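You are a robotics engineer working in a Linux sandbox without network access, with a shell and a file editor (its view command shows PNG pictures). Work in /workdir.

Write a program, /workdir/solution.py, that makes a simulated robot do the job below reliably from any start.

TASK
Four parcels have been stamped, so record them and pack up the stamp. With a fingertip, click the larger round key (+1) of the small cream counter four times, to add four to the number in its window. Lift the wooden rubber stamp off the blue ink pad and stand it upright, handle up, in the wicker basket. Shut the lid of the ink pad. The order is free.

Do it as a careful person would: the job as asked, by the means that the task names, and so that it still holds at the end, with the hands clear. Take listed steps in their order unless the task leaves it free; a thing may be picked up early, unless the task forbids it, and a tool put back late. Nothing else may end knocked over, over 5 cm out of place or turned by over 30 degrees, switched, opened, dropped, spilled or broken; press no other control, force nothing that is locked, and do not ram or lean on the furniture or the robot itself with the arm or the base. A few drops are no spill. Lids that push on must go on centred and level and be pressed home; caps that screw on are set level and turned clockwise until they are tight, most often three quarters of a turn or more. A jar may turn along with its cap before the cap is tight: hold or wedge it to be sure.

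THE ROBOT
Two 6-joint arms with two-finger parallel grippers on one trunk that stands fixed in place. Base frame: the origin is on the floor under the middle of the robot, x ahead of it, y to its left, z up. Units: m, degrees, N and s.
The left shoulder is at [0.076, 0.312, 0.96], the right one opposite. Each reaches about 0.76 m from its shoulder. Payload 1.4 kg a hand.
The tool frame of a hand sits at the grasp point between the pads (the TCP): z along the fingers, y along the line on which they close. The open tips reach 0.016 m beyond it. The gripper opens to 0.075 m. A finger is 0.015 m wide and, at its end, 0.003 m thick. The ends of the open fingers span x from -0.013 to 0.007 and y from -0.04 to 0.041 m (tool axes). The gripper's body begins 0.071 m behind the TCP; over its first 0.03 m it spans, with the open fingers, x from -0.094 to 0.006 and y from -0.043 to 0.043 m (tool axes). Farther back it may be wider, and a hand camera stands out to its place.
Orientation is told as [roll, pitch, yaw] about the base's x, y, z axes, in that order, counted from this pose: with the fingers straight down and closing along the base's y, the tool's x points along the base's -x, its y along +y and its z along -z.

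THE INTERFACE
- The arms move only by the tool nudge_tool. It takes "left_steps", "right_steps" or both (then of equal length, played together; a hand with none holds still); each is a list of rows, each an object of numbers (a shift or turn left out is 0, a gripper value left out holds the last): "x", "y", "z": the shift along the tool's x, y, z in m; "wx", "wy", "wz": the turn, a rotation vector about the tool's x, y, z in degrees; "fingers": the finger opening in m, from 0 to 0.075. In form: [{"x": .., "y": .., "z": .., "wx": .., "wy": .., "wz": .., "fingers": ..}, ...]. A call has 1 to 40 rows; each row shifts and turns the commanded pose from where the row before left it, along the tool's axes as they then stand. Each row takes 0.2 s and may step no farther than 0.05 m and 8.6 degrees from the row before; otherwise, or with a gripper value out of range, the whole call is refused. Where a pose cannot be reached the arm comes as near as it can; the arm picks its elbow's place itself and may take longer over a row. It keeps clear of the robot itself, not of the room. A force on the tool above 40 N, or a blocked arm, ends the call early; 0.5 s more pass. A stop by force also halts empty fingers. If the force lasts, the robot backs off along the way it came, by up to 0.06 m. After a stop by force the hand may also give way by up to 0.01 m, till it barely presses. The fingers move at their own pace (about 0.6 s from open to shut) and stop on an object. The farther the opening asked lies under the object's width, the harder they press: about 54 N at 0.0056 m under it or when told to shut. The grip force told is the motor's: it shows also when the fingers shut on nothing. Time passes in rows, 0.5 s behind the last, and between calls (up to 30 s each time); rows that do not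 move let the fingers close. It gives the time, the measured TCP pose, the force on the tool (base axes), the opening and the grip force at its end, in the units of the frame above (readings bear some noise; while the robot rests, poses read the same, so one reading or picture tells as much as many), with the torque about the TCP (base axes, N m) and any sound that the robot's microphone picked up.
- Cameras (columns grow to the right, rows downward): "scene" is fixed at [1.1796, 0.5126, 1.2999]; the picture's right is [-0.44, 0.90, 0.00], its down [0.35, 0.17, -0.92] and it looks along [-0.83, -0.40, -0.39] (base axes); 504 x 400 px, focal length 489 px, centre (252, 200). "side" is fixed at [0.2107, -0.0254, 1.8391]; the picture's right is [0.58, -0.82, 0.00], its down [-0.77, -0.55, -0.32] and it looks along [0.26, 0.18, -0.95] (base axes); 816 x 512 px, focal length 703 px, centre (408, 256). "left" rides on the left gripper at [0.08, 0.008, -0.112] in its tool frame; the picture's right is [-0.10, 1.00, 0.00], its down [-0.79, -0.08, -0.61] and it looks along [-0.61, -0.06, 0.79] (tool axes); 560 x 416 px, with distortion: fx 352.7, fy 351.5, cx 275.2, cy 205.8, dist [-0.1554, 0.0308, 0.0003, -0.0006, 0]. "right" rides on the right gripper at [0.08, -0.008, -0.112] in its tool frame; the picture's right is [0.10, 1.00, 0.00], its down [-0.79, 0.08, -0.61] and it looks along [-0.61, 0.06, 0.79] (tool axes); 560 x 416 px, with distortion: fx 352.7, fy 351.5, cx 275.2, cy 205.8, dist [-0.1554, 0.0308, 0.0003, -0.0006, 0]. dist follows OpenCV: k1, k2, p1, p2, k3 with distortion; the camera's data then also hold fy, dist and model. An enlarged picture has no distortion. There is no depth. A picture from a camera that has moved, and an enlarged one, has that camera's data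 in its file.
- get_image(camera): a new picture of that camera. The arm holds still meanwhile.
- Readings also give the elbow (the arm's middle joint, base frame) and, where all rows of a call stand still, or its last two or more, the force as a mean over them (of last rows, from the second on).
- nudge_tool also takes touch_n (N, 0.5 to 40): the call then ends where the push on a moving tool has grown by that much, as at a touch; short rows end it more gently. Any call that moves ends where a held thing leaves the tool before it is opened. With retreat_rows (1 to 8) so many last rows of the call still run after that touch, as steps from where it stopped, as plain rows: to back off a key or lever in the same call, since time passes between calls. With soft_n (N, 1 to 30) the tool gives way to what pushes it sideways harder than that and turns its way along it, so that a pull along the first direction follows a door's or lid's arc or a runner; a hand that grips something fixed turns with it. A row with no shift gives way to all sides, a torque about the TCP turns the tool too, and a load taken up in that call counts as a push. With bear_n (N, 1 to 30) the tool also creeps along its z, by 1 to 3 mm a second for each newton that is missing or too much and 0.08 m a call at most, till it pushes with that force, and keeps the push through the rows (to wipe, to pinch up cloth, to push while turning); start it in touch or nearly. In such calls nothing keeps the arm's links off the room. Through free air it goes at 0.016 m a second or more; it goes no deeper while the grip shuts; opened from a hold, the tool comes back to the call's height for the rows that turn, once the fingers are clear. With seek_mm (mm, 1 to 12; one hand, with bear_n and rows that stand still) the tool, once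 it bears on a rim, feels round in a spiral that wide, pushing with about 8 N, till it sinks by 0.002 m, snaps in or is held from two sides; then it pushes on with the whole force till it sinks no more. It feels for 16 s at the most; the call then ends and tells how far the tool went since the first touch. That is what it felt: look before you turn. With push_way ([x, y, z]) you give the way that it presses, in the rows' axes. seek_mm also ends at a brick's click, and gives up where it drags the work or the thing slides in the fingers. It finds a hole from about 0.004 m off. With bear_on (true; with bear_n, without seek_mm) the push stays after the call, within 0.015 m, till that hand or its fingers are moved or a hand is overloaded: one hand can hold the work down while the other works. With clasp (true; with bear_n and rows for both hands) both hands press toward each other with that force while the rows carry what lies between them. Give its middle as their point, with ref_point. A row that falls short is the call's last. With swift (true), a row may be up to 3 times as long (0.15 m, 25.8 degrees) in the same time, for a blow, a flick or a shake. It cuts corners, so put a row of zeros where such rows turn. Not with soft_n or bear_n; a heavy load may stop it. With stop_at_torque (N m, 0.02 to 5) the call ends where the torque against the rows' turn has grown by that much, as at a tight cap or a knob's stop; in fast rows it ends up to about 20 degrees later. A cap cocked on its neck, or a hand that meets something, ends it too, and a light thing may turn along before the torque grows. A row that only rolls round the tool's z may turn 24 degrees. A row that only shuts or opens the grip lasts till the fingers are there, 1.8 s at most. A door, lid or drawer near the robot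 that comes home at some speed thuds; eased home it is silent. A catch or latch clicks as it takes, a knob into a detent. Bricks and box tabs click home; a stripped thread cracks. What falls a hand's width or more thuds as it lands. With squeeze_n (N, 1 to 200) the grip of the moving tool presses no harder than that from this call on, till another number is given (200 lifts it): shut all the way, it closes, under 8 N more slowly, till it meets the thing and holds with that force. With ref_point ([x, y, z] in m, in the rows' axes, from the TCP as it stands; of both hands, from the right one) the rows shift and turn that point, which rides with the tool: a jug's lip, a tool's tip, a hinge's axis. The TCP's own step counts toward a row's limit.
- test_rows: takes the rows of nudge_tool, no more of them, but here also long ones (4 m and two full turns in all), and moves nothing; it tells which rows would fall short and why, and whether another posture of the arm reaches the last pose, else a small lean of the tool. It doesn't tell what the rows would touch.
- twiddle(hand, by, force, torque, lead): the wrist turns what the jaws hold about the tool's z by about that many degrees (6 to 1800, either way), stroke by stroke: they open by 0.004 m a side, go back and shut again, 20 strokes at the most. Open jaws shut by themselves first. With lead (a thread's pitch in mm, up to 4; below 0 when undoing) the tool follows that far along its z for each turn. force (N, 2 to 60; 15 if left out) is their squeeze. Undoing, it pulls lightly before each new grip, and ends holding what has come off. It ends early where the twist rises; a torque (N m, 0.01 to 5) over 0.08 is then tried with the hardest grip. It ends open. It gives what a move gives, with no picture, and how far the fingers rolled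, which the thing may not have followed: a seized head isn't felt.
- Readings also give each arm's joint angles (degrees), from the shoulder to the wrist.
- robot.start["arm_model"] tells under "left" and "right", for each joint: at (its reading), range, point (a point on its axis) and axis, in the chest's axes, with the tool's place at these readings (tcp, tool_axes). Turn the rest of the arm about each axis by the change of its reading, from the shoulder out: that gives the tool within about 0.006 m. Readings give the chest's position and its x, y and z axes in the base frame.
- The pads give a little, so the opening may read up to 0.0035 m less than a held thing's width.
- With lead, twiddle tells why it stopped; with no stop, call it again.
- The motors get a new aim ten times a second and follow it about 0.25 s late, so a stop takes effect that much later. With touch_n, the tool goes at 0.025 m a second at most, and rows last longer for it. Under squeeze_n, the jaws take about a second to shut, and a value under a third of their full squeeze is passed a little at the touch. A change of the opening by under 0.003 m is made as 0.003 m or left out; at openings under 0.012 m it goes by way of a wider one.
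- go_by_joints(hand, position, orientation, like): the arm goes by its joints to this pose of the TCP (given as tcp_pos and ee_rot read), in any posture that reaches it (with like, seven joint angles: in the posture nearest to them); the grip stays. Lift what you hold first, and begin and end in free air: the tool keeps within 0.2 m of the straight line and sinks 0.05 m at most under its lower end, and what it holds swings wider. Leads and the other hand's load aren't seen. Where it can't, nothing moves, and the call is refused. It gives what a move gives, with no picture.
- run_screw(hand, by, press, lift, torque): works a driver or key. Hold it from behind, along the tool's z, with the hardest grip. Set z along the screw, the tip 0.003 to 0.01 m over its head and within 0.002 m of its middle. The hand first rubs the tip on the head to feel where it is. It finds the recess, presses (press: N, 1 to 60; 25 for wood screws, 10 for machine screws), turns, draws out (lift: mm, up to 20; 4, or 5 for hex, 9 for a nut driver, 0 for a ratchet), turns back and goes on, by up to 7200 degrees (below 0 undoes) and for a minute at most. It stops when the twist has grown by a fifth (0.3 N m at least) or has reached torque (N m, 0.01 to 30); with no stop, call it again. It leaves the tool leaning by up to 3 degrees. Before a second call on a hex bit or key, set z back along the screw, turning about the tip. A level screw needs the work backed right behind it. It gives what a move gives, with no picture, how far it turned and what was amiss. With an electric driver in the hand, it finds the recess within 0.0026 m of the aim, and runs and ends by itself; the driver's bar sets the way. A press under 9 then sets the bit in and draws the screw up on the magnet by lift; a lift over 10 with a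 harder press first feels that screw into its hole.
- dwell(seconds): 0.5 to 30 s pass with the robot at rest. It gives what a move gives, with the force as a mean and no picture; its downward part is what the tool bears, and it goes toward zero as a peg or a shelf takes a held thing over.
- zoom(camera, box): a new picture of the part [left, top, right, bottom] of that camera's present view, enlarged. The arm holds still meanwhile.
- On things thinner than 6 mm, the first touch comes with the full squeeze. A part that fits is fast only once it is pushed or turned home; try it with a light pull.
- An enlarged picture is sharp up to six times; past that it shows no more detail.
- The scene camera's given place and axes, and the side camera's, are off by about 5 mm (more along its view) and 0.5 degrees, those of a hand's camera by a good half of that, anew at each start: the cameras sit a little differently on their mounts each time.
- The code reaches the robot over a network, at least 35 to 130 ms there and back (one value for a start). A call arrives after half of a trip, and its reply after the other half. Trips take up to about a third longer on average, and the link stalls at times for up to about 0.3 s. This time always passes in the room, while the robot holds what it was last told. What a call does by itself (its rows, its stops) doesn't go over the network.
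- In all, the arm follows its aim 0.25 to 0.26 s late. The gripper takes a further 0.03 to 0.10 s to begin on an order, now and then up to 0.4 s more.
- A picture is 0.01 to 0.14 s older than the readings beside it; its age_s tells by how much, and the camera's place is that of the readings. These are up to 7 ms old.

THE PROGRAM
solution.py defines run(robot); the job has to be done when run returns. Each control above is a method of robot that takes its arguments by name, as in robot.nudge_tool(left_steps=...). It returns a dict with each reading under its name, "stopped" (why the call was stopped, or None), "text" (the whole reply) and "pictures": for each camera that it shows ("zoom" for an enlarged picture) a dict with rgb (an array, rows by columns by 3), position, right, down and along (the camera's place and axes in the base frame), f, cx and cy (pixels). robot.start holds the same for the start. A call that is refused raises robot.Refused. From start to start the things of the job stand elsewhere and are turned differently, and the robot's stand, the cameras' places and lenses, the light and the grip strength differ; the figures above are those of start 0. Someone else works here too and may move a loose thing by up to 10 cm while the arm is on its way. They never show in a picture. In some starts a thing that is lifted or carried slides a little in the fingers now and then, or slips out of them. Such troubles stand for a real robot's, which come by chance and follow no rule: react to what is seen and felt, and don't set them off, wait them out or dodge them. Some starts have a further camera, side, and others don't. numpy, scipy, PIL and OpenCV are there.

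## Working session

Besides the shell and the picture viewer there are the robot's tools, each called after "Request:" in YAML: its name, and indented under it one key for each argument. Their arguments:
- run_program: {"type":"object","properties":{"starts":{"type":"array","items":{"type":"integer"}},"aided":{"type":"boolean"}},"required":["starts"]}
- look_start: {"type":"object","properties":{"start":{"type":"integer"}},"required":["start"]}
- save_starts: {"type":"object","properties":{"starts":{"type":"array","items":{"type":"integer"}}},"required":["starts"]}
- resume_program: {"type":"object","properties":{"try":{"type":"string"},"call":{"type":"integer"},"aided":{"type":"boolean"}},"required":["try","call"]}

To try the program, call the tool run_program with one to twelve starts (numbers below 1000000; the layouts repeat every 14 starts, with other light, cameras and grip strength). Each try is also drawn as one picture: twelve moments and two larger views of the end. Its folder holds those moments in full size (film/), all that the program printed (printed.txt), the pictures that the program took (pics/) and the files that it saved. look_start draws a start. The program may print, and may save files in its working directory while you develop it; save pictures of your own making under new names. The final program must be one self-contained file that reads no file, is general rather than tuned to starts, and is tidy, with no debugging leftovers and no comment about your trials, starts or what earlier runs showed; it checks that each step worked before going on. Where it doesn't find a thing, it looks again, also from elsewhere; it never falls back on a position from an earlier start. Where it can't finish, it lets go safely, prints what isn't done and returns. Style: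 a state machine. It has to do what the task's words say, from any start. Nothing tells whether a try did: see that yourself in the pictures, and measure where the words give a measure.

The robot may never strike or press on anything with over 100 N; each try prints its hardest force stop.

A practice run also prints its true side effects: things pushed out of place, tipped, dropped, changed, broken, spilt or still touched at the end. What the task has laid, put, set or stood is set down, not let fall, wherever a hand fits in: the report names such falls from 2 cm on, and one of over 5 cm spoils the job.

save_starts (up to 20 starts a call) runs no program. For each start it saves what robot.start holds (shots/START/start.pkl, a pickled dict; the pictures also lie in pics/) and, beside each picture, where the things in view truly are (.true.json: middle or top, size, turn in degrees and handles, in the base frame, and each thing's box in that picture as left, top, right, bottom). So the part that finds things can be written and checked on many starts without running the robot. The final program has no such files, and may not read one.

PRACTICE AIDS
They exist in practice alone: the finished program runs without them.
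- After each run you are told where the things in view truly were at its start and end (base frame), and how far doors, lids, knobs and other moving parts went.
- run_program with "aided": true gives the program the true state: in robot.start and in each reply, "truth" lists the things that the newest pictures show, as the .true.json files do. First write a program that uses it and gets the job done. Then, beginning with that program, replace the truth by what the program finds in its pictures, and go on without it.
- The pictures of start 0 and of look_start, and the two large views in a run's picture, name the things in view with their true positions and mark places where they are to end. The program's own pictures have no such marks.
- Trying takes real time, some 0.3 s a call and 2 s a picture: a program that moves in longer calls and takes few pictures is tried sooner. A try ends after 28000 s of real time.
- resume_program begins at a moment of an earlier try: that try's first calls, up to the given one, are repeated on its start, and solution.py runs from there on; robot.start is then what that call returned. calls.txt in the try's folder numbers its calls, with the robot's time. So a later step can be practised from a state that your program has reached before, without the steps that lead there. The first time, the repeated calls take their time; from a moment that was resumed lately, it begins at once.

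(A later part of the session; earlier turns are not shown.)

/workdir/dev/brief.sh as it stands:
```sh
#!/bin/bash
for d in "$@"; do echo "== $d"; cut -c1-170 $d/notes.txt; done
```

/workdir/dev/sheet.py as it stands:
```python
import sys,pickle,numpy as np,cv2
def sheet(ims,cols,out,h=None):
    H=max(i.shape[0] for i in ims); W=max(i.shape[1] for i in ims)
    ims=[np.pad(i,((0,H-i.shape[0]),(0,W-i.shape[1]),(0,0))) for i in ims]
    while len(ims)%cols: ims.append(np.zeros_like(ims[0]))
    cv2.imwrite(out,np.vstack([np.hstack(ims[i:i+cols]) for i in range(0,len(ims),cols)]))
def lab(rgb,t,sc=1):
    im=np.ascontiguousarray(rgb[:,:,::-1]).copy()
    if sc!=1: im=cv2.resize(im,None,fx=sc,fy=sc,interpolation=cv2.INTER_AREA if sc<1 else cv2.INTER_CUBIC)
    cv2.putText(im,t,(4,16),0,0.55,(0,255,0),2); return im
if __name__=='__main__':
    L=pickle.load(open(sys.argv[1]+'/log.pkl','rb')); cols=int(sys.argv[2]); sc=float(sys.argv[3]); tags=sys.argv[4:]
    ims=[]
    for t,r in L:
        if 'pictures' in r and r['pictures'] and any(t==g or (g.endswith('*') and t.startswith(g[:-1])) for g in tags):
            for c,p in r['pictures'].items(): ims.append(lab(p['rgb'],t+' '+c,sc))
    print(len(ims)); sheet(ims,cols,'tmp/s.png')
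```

View /workdir/start0/pics/000_scene.png

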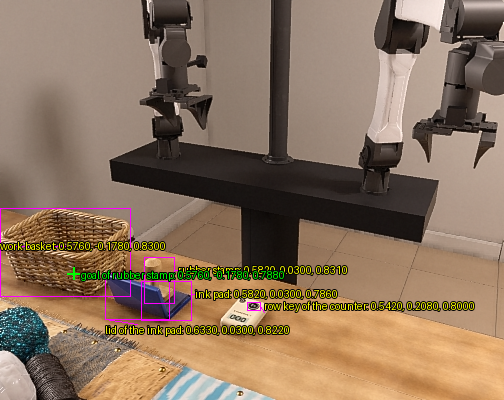

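View /workdir/start0/pics/000_side.png

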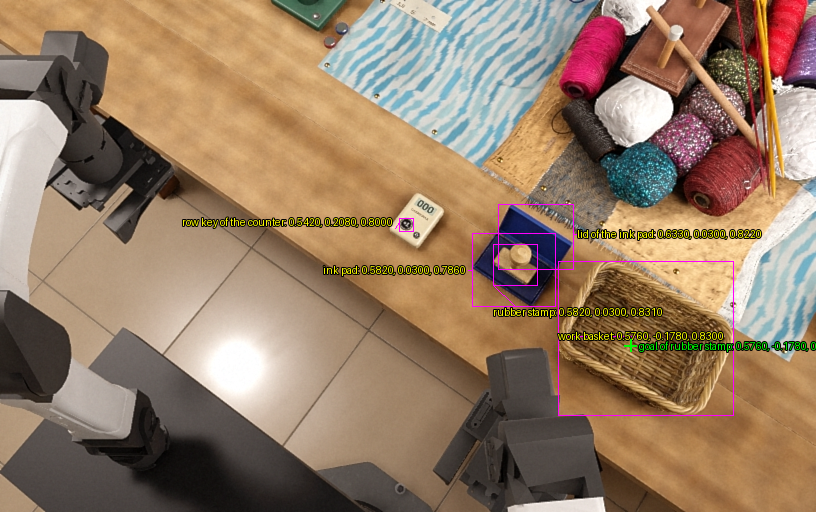

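```bash
cd /workdir; cat dev/s2.py dev/s3.py dev/s7.py dev/bundle.py; bash dev/brief.sh runs/007_start5 runs/007_start13 runs/006_start2; python3 dev/sheet.py runs/007_start5 4 0.6 keyopen keyview keyhover stampfar stampnear stampat gripped lifted high over low set placed lidview lidabove lidshut
```

```text
exec(open('dev/env.py').read())
from multiprocessing import Pool
cv2.setNumThreads(1)
def go(v,R,tag):
    out=[]
    for n,F,per in(('counter',CounterFinder,360),('pad',PadFinder,360),('basket',BasketFinder,180)):
        f=F(v,Room()); T=getattr(R,n); c=scan(v,f.marks(),f.hiders,f.probes(),f.step)
        e=[]
        for p,sc in c:
            s=f.fit(p,f.step,9.); e.append((np.linalg.norm(s.pose.p-T.p)*1000,wrap(s.pose.yaw-T.yaw,per),s.support,sc))
        ok=sorted([x for x in e if x[0]<35 and abs(x[1])<15],key=lambda x:-x[2])
        bad=max([x[2:] for x in e if not(x[0]<35 and abs(x[1])<15)],default=(0,0))
        out.append((f"{n[0]}: {ok[0][0]:2.0f} {ok[0][1]:3.0f} {ok[0][2]:.2f} {ok[0][3]:.2f}" if ok else f"{n[0]}: MISS            ")+f"/{bad[0]:.2f} {bad[1]:.2f}")
    return f'{tag:6}'+' | '.join(out)
def job(d):
    s=shot(d); R=truth(s)
    return '\n'.join(go(View(s['pictures'][c]),R,d[6:9]+c[:2]) for c in('scene','side'))
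if __name__=='__main__':
    with Pool(2) as p:
        for r in p.imap(job,SHOTS[:20]): print(r)
exec(open('dev/env.py').read())
from multiprocessing import Pool
cv2.setNumThreads(1)
def stamp_hiders(st): return [st.out(rounded_box([0,0,.011],[.02,.035,.014],.001)),st.out(rounded_box([0,0,.055],[.02,.02,.027],.01))]
def job(d):
    L=dict(load(d)); out=[]; ims=[]
    err=Pose.flat(0,0,0,0)
    for t,h,gap,n,F,per in(('keyopen','left',.075,'counter',CounterFinder,360),('stampfar','right',.075,'pad',PadFinder,360),('surveyR','right',.075,'basket',BasketFinder,180),('over','right',.03,'basket',BasketFinder,180),('placed','right',.055,'basket',BasketFinder,180)):
        v=hview(d,L[t],h,gap); R=truth(L[t]); T=getattr(R,n)
        if n=='basket': v.arm.pose=v.arm.pose@err; v.camera=v.arm.pose@v.arm.mount; v.arm.doubt=1
        f=F(v,R) if t!='over' else F(v,R,stamp_hiders(R.stamp)); s=f.find(varied(T,np.r_[np.random.default_rng(len(d)+int(name(d))).normal(size=2)*.007,0,0,0,3],T.p) if t in('over','placed') else None)
        if s and n=='pad': err=v.arm.pose.inverse()@s.camera_error.inverse()@v.arm.pose
        out.append(f"{t[:4]}: {np.linalg.norm(s.pose.p-T.p)*1000:3.0f} {wrap(s.pose.yaw-T.yaw,per):3.0f} {s.support:.2f}" if s else f'{t[:4]}: MISS        ')
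        if t=='over':
            im=lab((u8(v)*.6+f.edges.image[...,None]*[100,0,100]).astype(np.uint8),name(d))
            if s: draw(im,v,placed(s.camera_error@s.pose,f.shape(0)),hiders=f.hiders)
            draw(im,v,placed(T,f.shape(0)),(255,255,0),hiders=f.hiders)
    return f'{name(d):3}'+' | '.join(out),im[:300]
if __name__=='__main__':
    with Pool(2) as p: R=p.map(job,RUNS)
    for r in R: print(r[0])
    sheet([r[1] for r in R[:12]],4,'tmp/s.png')
exec(open('dev/env.py').read())
from multiprocessing import Pool
cv2.setNumThreads(1)
K=float(sys.argv[1]); STR=float(sys.argv[2])
def job(d):
    L=dict(load(d)); ims=[]; out=[]; rng=np.random.default_rng(1)
    v=hview(d,L['stampfar'],'right'); s=PadFinder(v,truth(L['stampfar'])).find(truth(L['stampfar']).pad); D=s.camera_error@s.pose@truth(L['stampfar']).pad.inverse(); err=v.arm.pose.inverse()@D.inverse()@v.arm.pose
    for t,gap in(('stampfar',.075),('stampat',.075),('gripped',.03),('lifted',.03),('high',.03),('over',.03),('placed',.055)):
        v=hview(d,L[t],'right',gap); v.arm.pose=v.arm.pose@err; v.camera=v.arm.pose@v.arm.mount; R=truth(L[t]); H=placed(v.arm.pose,hand_shape(gap))
        e=SmoothEdges(v,colours(v),STR,H); k=R.stamp.out(KNOB); res=[]
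        for j in range(3):
            g=varied(R.stamp,rng.normal(size=6)*[.003,.003,.002,3,3,5] if j<2 else [.02,.02,0,0,0,50],k); sp=[.005,.005,.004,5,5,8]
            sh=lambda x:placed(varied(g,x,k),STAMP_SHAPE)
            x,s=e.fit(sh,sp); res.append((varied(g,x,k),s))
        out.append(f"{res[0][1]:.2f} {res[1][1]:.2f} {np.linalg.norm(res[0][0].p-res[1][0].p)*1000:2.0f} /{res[2][1]:.2f}")
        if t in('lifted','high','over','placed'):
            im=lab(u8(v),name(d)); draw(im,v,placed(res[0][0],STAMP_SHAPE),hiders=H); ims.append(im[:300,130:430])
    return f'{name(d):3}'+' | '.join(out),ims
if __name__=='__main__':
    with Pool(2) as p: R=p.map(job,RUNS)
    for r in R: print(r[0])
    sheet(sum([r[1] for r in R[:8]],[]),8,'tmp/s.png')
# joint fit of shared shape dims g and per-problem parameters
def measure(edges,parts,reach):
    w,n=edges.points(parts)
    if len(w)==0: return None
    px=edges.view.project(w@np.vstack(parts)); places=np.arange(-reach,reach+.1,.5)
    st=ndimage.gaussian_filter1d(edges.steps(px[:,None]+places[:,None]*n[:,None],n),1.5,axis=1,mode='nearest')
    b=(np.tanh(st/3)*(1-.5*(places/reach)**2)).argmax(1); i=np.arange(len(b))
    near=np.maximum(st-.6*st[i,b,None],0)+1e-9; near*=np.abs(places-places[b,None])<=2.5
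    return w,n,px,near@places/near.sum(1),np.clip(st[i,b],0,1)
def bundle(problems,g,gspread,reaches,verbose=True):
    """problems: dicts with sights, shape(x,g), spread, x"""
    g=np.array(g,float); g0=g.copy(); gs=np.array(gspread,float)
    for reach in reaches:
        S=np.eye(len(g)); rhs=-(g-g0)/gs; keep=[]; res=[]
        for P in problems:
            x=P['x']; sp=np.array(P['spread'],float); parts=P['shape'](x,g)
            nud=[np.vstack(P['shape'](x+.01*sp*w,g)) for w in np.eye(len(x))]+[np.vstack(P['shape'](x,g+.01*gs*w)) for w in np.eye(len(g))]
            J=[];r=[];s=[]
            for e in P['sights']:
                m=measure(e,parts,reach)
                if m is None: continue
                w,n,px,gap,st=m; J.append(np.column_stack([((e.view.project(w@c)-px)*n).sum(1)*100/e.grain**2 for c in nud])); r.append(gap); s.append(st)
            if not J: keep.append(None); continue
            J=np.vstack(J); r=np.concatenate(r); s=np.concatenate(s); tol=max(.8,reach*.3)
            t=.15*s**2/(1+(r/tol)**2)**2/tol**2; H=J.T@(J*t[:,None]); b=J.T@(t*r); k=len(x)
            A=H[:k,:k]+np.eye(k); bl=b[:k]-x/sp; Ai=np.linalg.inv(A)
            S+=H[k:,k:]-H[k:,:k]@Ai@H[:k,k:]; rhs+=b[k:]-H[k:,:k]@Ai@bl; keep.append((Ai,bl,H[:k,k:]))
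            P['support']=np.mean(s*(np.abs(r)<1.6)); res.append(np.median(np.abs(r)))
        dg=np.linalg.solve(S,rhs); g=g+dg*gs
        for P,k in zip(problems,keep):
            if k: P['x']=P['x']+k[0]@(k[1]-k[2]@dg)*P['spread']
        if verbose: print('reach',reach,'med',np.round(np.median(res),2),'sup',np.round(np.mean([P['support'] for P in problems]),2),'g',(g*1000).round(2))
    return g
== runs/007_start5
hover err [0.5 0.4 0.4] gap 0.0
tilt 15 yaw 40.306877681676006 heading 40.306877681676
pre err [ 0.6 -0.6  1.1] gap 0.0751
at err [ 0.5 -0.2 -0.2] gap 0.0751
  CHANGE gripped rubber stamp [0.449, 0.03, 0.831] -> [0.445, 0.031, 0.832] -90.0 6 
grip err [ 0.6  0.4 -3.8] gap 0.0296
  CHANGE lifted rubber stamp [0.445, 0.031, 0.832] -> [0.435, 0.022, 0.866] -90.0 5 
  CHANGE high rubber stamp [0.435, 0.022, 0.866] -> [0.406, 0.01, 0.948] -90.0 5 
place [ 0.42582393 -0.166842    0.84779169] 33.62812483942358 clear 0.02726660938521437
  CHANGE over rubber stamp [0.406, 0.01, 0.948] -> [0.422, -0.168, 0.956] -97.0 6 
  CHANGE low rubber stamp [0.422, -0.168, 0.956] -> [0.422, -0.168, 0.847] -96.0 6 
set err [-1.2 -0.5 -6. ] gap 0.0296
  CHANGE set rubber stamp [0.422, -0.168, 0.847] -> [0.423, -0.169, 0.829] -97.0 6 
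  CHANGE released rubber stamp [0.423, -0.169, 0.829] -> [0.427, -0.171, 0.827] -97.0 0 
stamp [0.427, -0.171, 0.827] 0
lid left 20 -31.580000125030754 0
  CHANGE lidhalf lid of the ink pad [0.499, 0.03, 0.822] -> [0.465, 0.031, 0.82] None None 50.4
  CHANGE lidend lid of the ink pad [0.465, 0.031, 0.82] -> [0.447, 0.031, 0.794] None None -0.0
lidend err [0.9 0.2 5.9] gap 0.0
lidpressed err [0.8 0.2 5.4] gap 0.0
lid now -0.0
== runs/007_start13
hover err [-0.6 -0.1 -0.8] gap 0.0
tilt 15 yaw 37.14368722869338 heading 37.14368722869337
pre err [-0.7 -0.6 -0.4] gap 0.0751
at err [ 0.7  0.3 -1.2] gap 0.0751
  CHANGE gripped rubber stamp [0.429, -0.02, 0.831] -> [0.432, -0.023, 0.832] -90.0 2 
grip err [ 0.2  0.9 -0.9] gap 0.03
  CHANGE lifted rubber stamp [0.432, -0.023, 0.832] -> [0.419, -0.033, 0.864] -90.0 3 
  CHANGE high rubber stamp [0.419, -0.033, 0.864] -> [0.39, -0.045, 0.947] -90.0 3 
place [ 0.54467257 -0.40350186  0.84779169] -12.08071923771944 clear 0.027589311028939478
  CHANGE over rubber stamp [0.39, -0.045, 0.947] -> [0.549, -0.401, 0.957] -138.0 4 
  CHANGE low rubber stamp [0.549, -0.401, 0.957] -> [0.546, -0.4, 0.844] -139.0 3 
set err [ 0.  -0.2 -3.6] gap 0.03
  CHANGE set rubber stamp [0.546, -0.4, 0.844] -> [0.548, -0.401, 0.828] -139.0 3 
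stamp [0.547, -0.399, 0.827] 0
lid right 15 31.51747461869703 -0.02
  CHANGE lidhalf lid of the ink pad [0.48, -0.021, 0.822] -> [0.45, -0.022, 0.822] None None 55.9
  CHANGE lidend lid of the ink pad [0.45, -0.022, 0.822] -> [0.429, -0.022, 0.795] None None -0.0
lidend err [1.1 0.2 2.9] gap 0.0
lidpressed err [1.1 0.2 2.3] gap 0.0
lid now -0.0
== runs/006_start2
hover err [ 0.4 -0.1 -0.6] gap 0.0
tilt 15 yaw 27.88990667013195 heading 27.889906670131946
pre err [ 0.6 -0.3  0.3] gap 0.0749
at err [-0.2 -0.1 -0.5] gap 0.0749
grip err [-1.2  0.4 -3.8] gap 0.0298
  CHANGE lifted rubber stamp [0.432, -0.107, 0.831] -> [0.418, -0.114, 0.866] -89.0 1 
  CHANGE high rubber stamp [0.418, -0.114, 0.866] -> [0.392, -0.128, 0.95] -89.0 1 
place [ 0.44014049 -0.35651431  0.84779169] -38.62365585591415 clear 0.02936095562772869
  CHANGE over rubber stamp [0.392, -0.128, 0.95] -> [0.442, -0.354, 0.96] -155.0 1 
  CHANGE low rubber stamp [0.442, -0.354, 0.96] -> [0.443, -0.355, 0.845] -155.0 0 
set err [ 0.8  0.2 -5.4] gap 0.0298
  CHANGE set rubber stamp [0.443, -0.355, 0.845] -> [0.443, -0.355, 0.827] -156.0 0 
stamp [0.443, -0.355, 0.827] 0
lid right 15 24.723346438835414 0
  CHANGE lidhalf lid of the ink pad [0.481, -0.106, 0.822] -> [0.45, -0.106, 0.822] None None 55.2
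  CHANGE lidend lid of the ink pad [0.45, -0.106, 0.822] -> [0.43, -0.106, 0.795] None None -0.0
lidend err [ 1.4 -0.2  2.5] gap 0.0
lidpressed err [ 1.6 -0.2  1.9] gap 0.0
lid now -0.0
16
```

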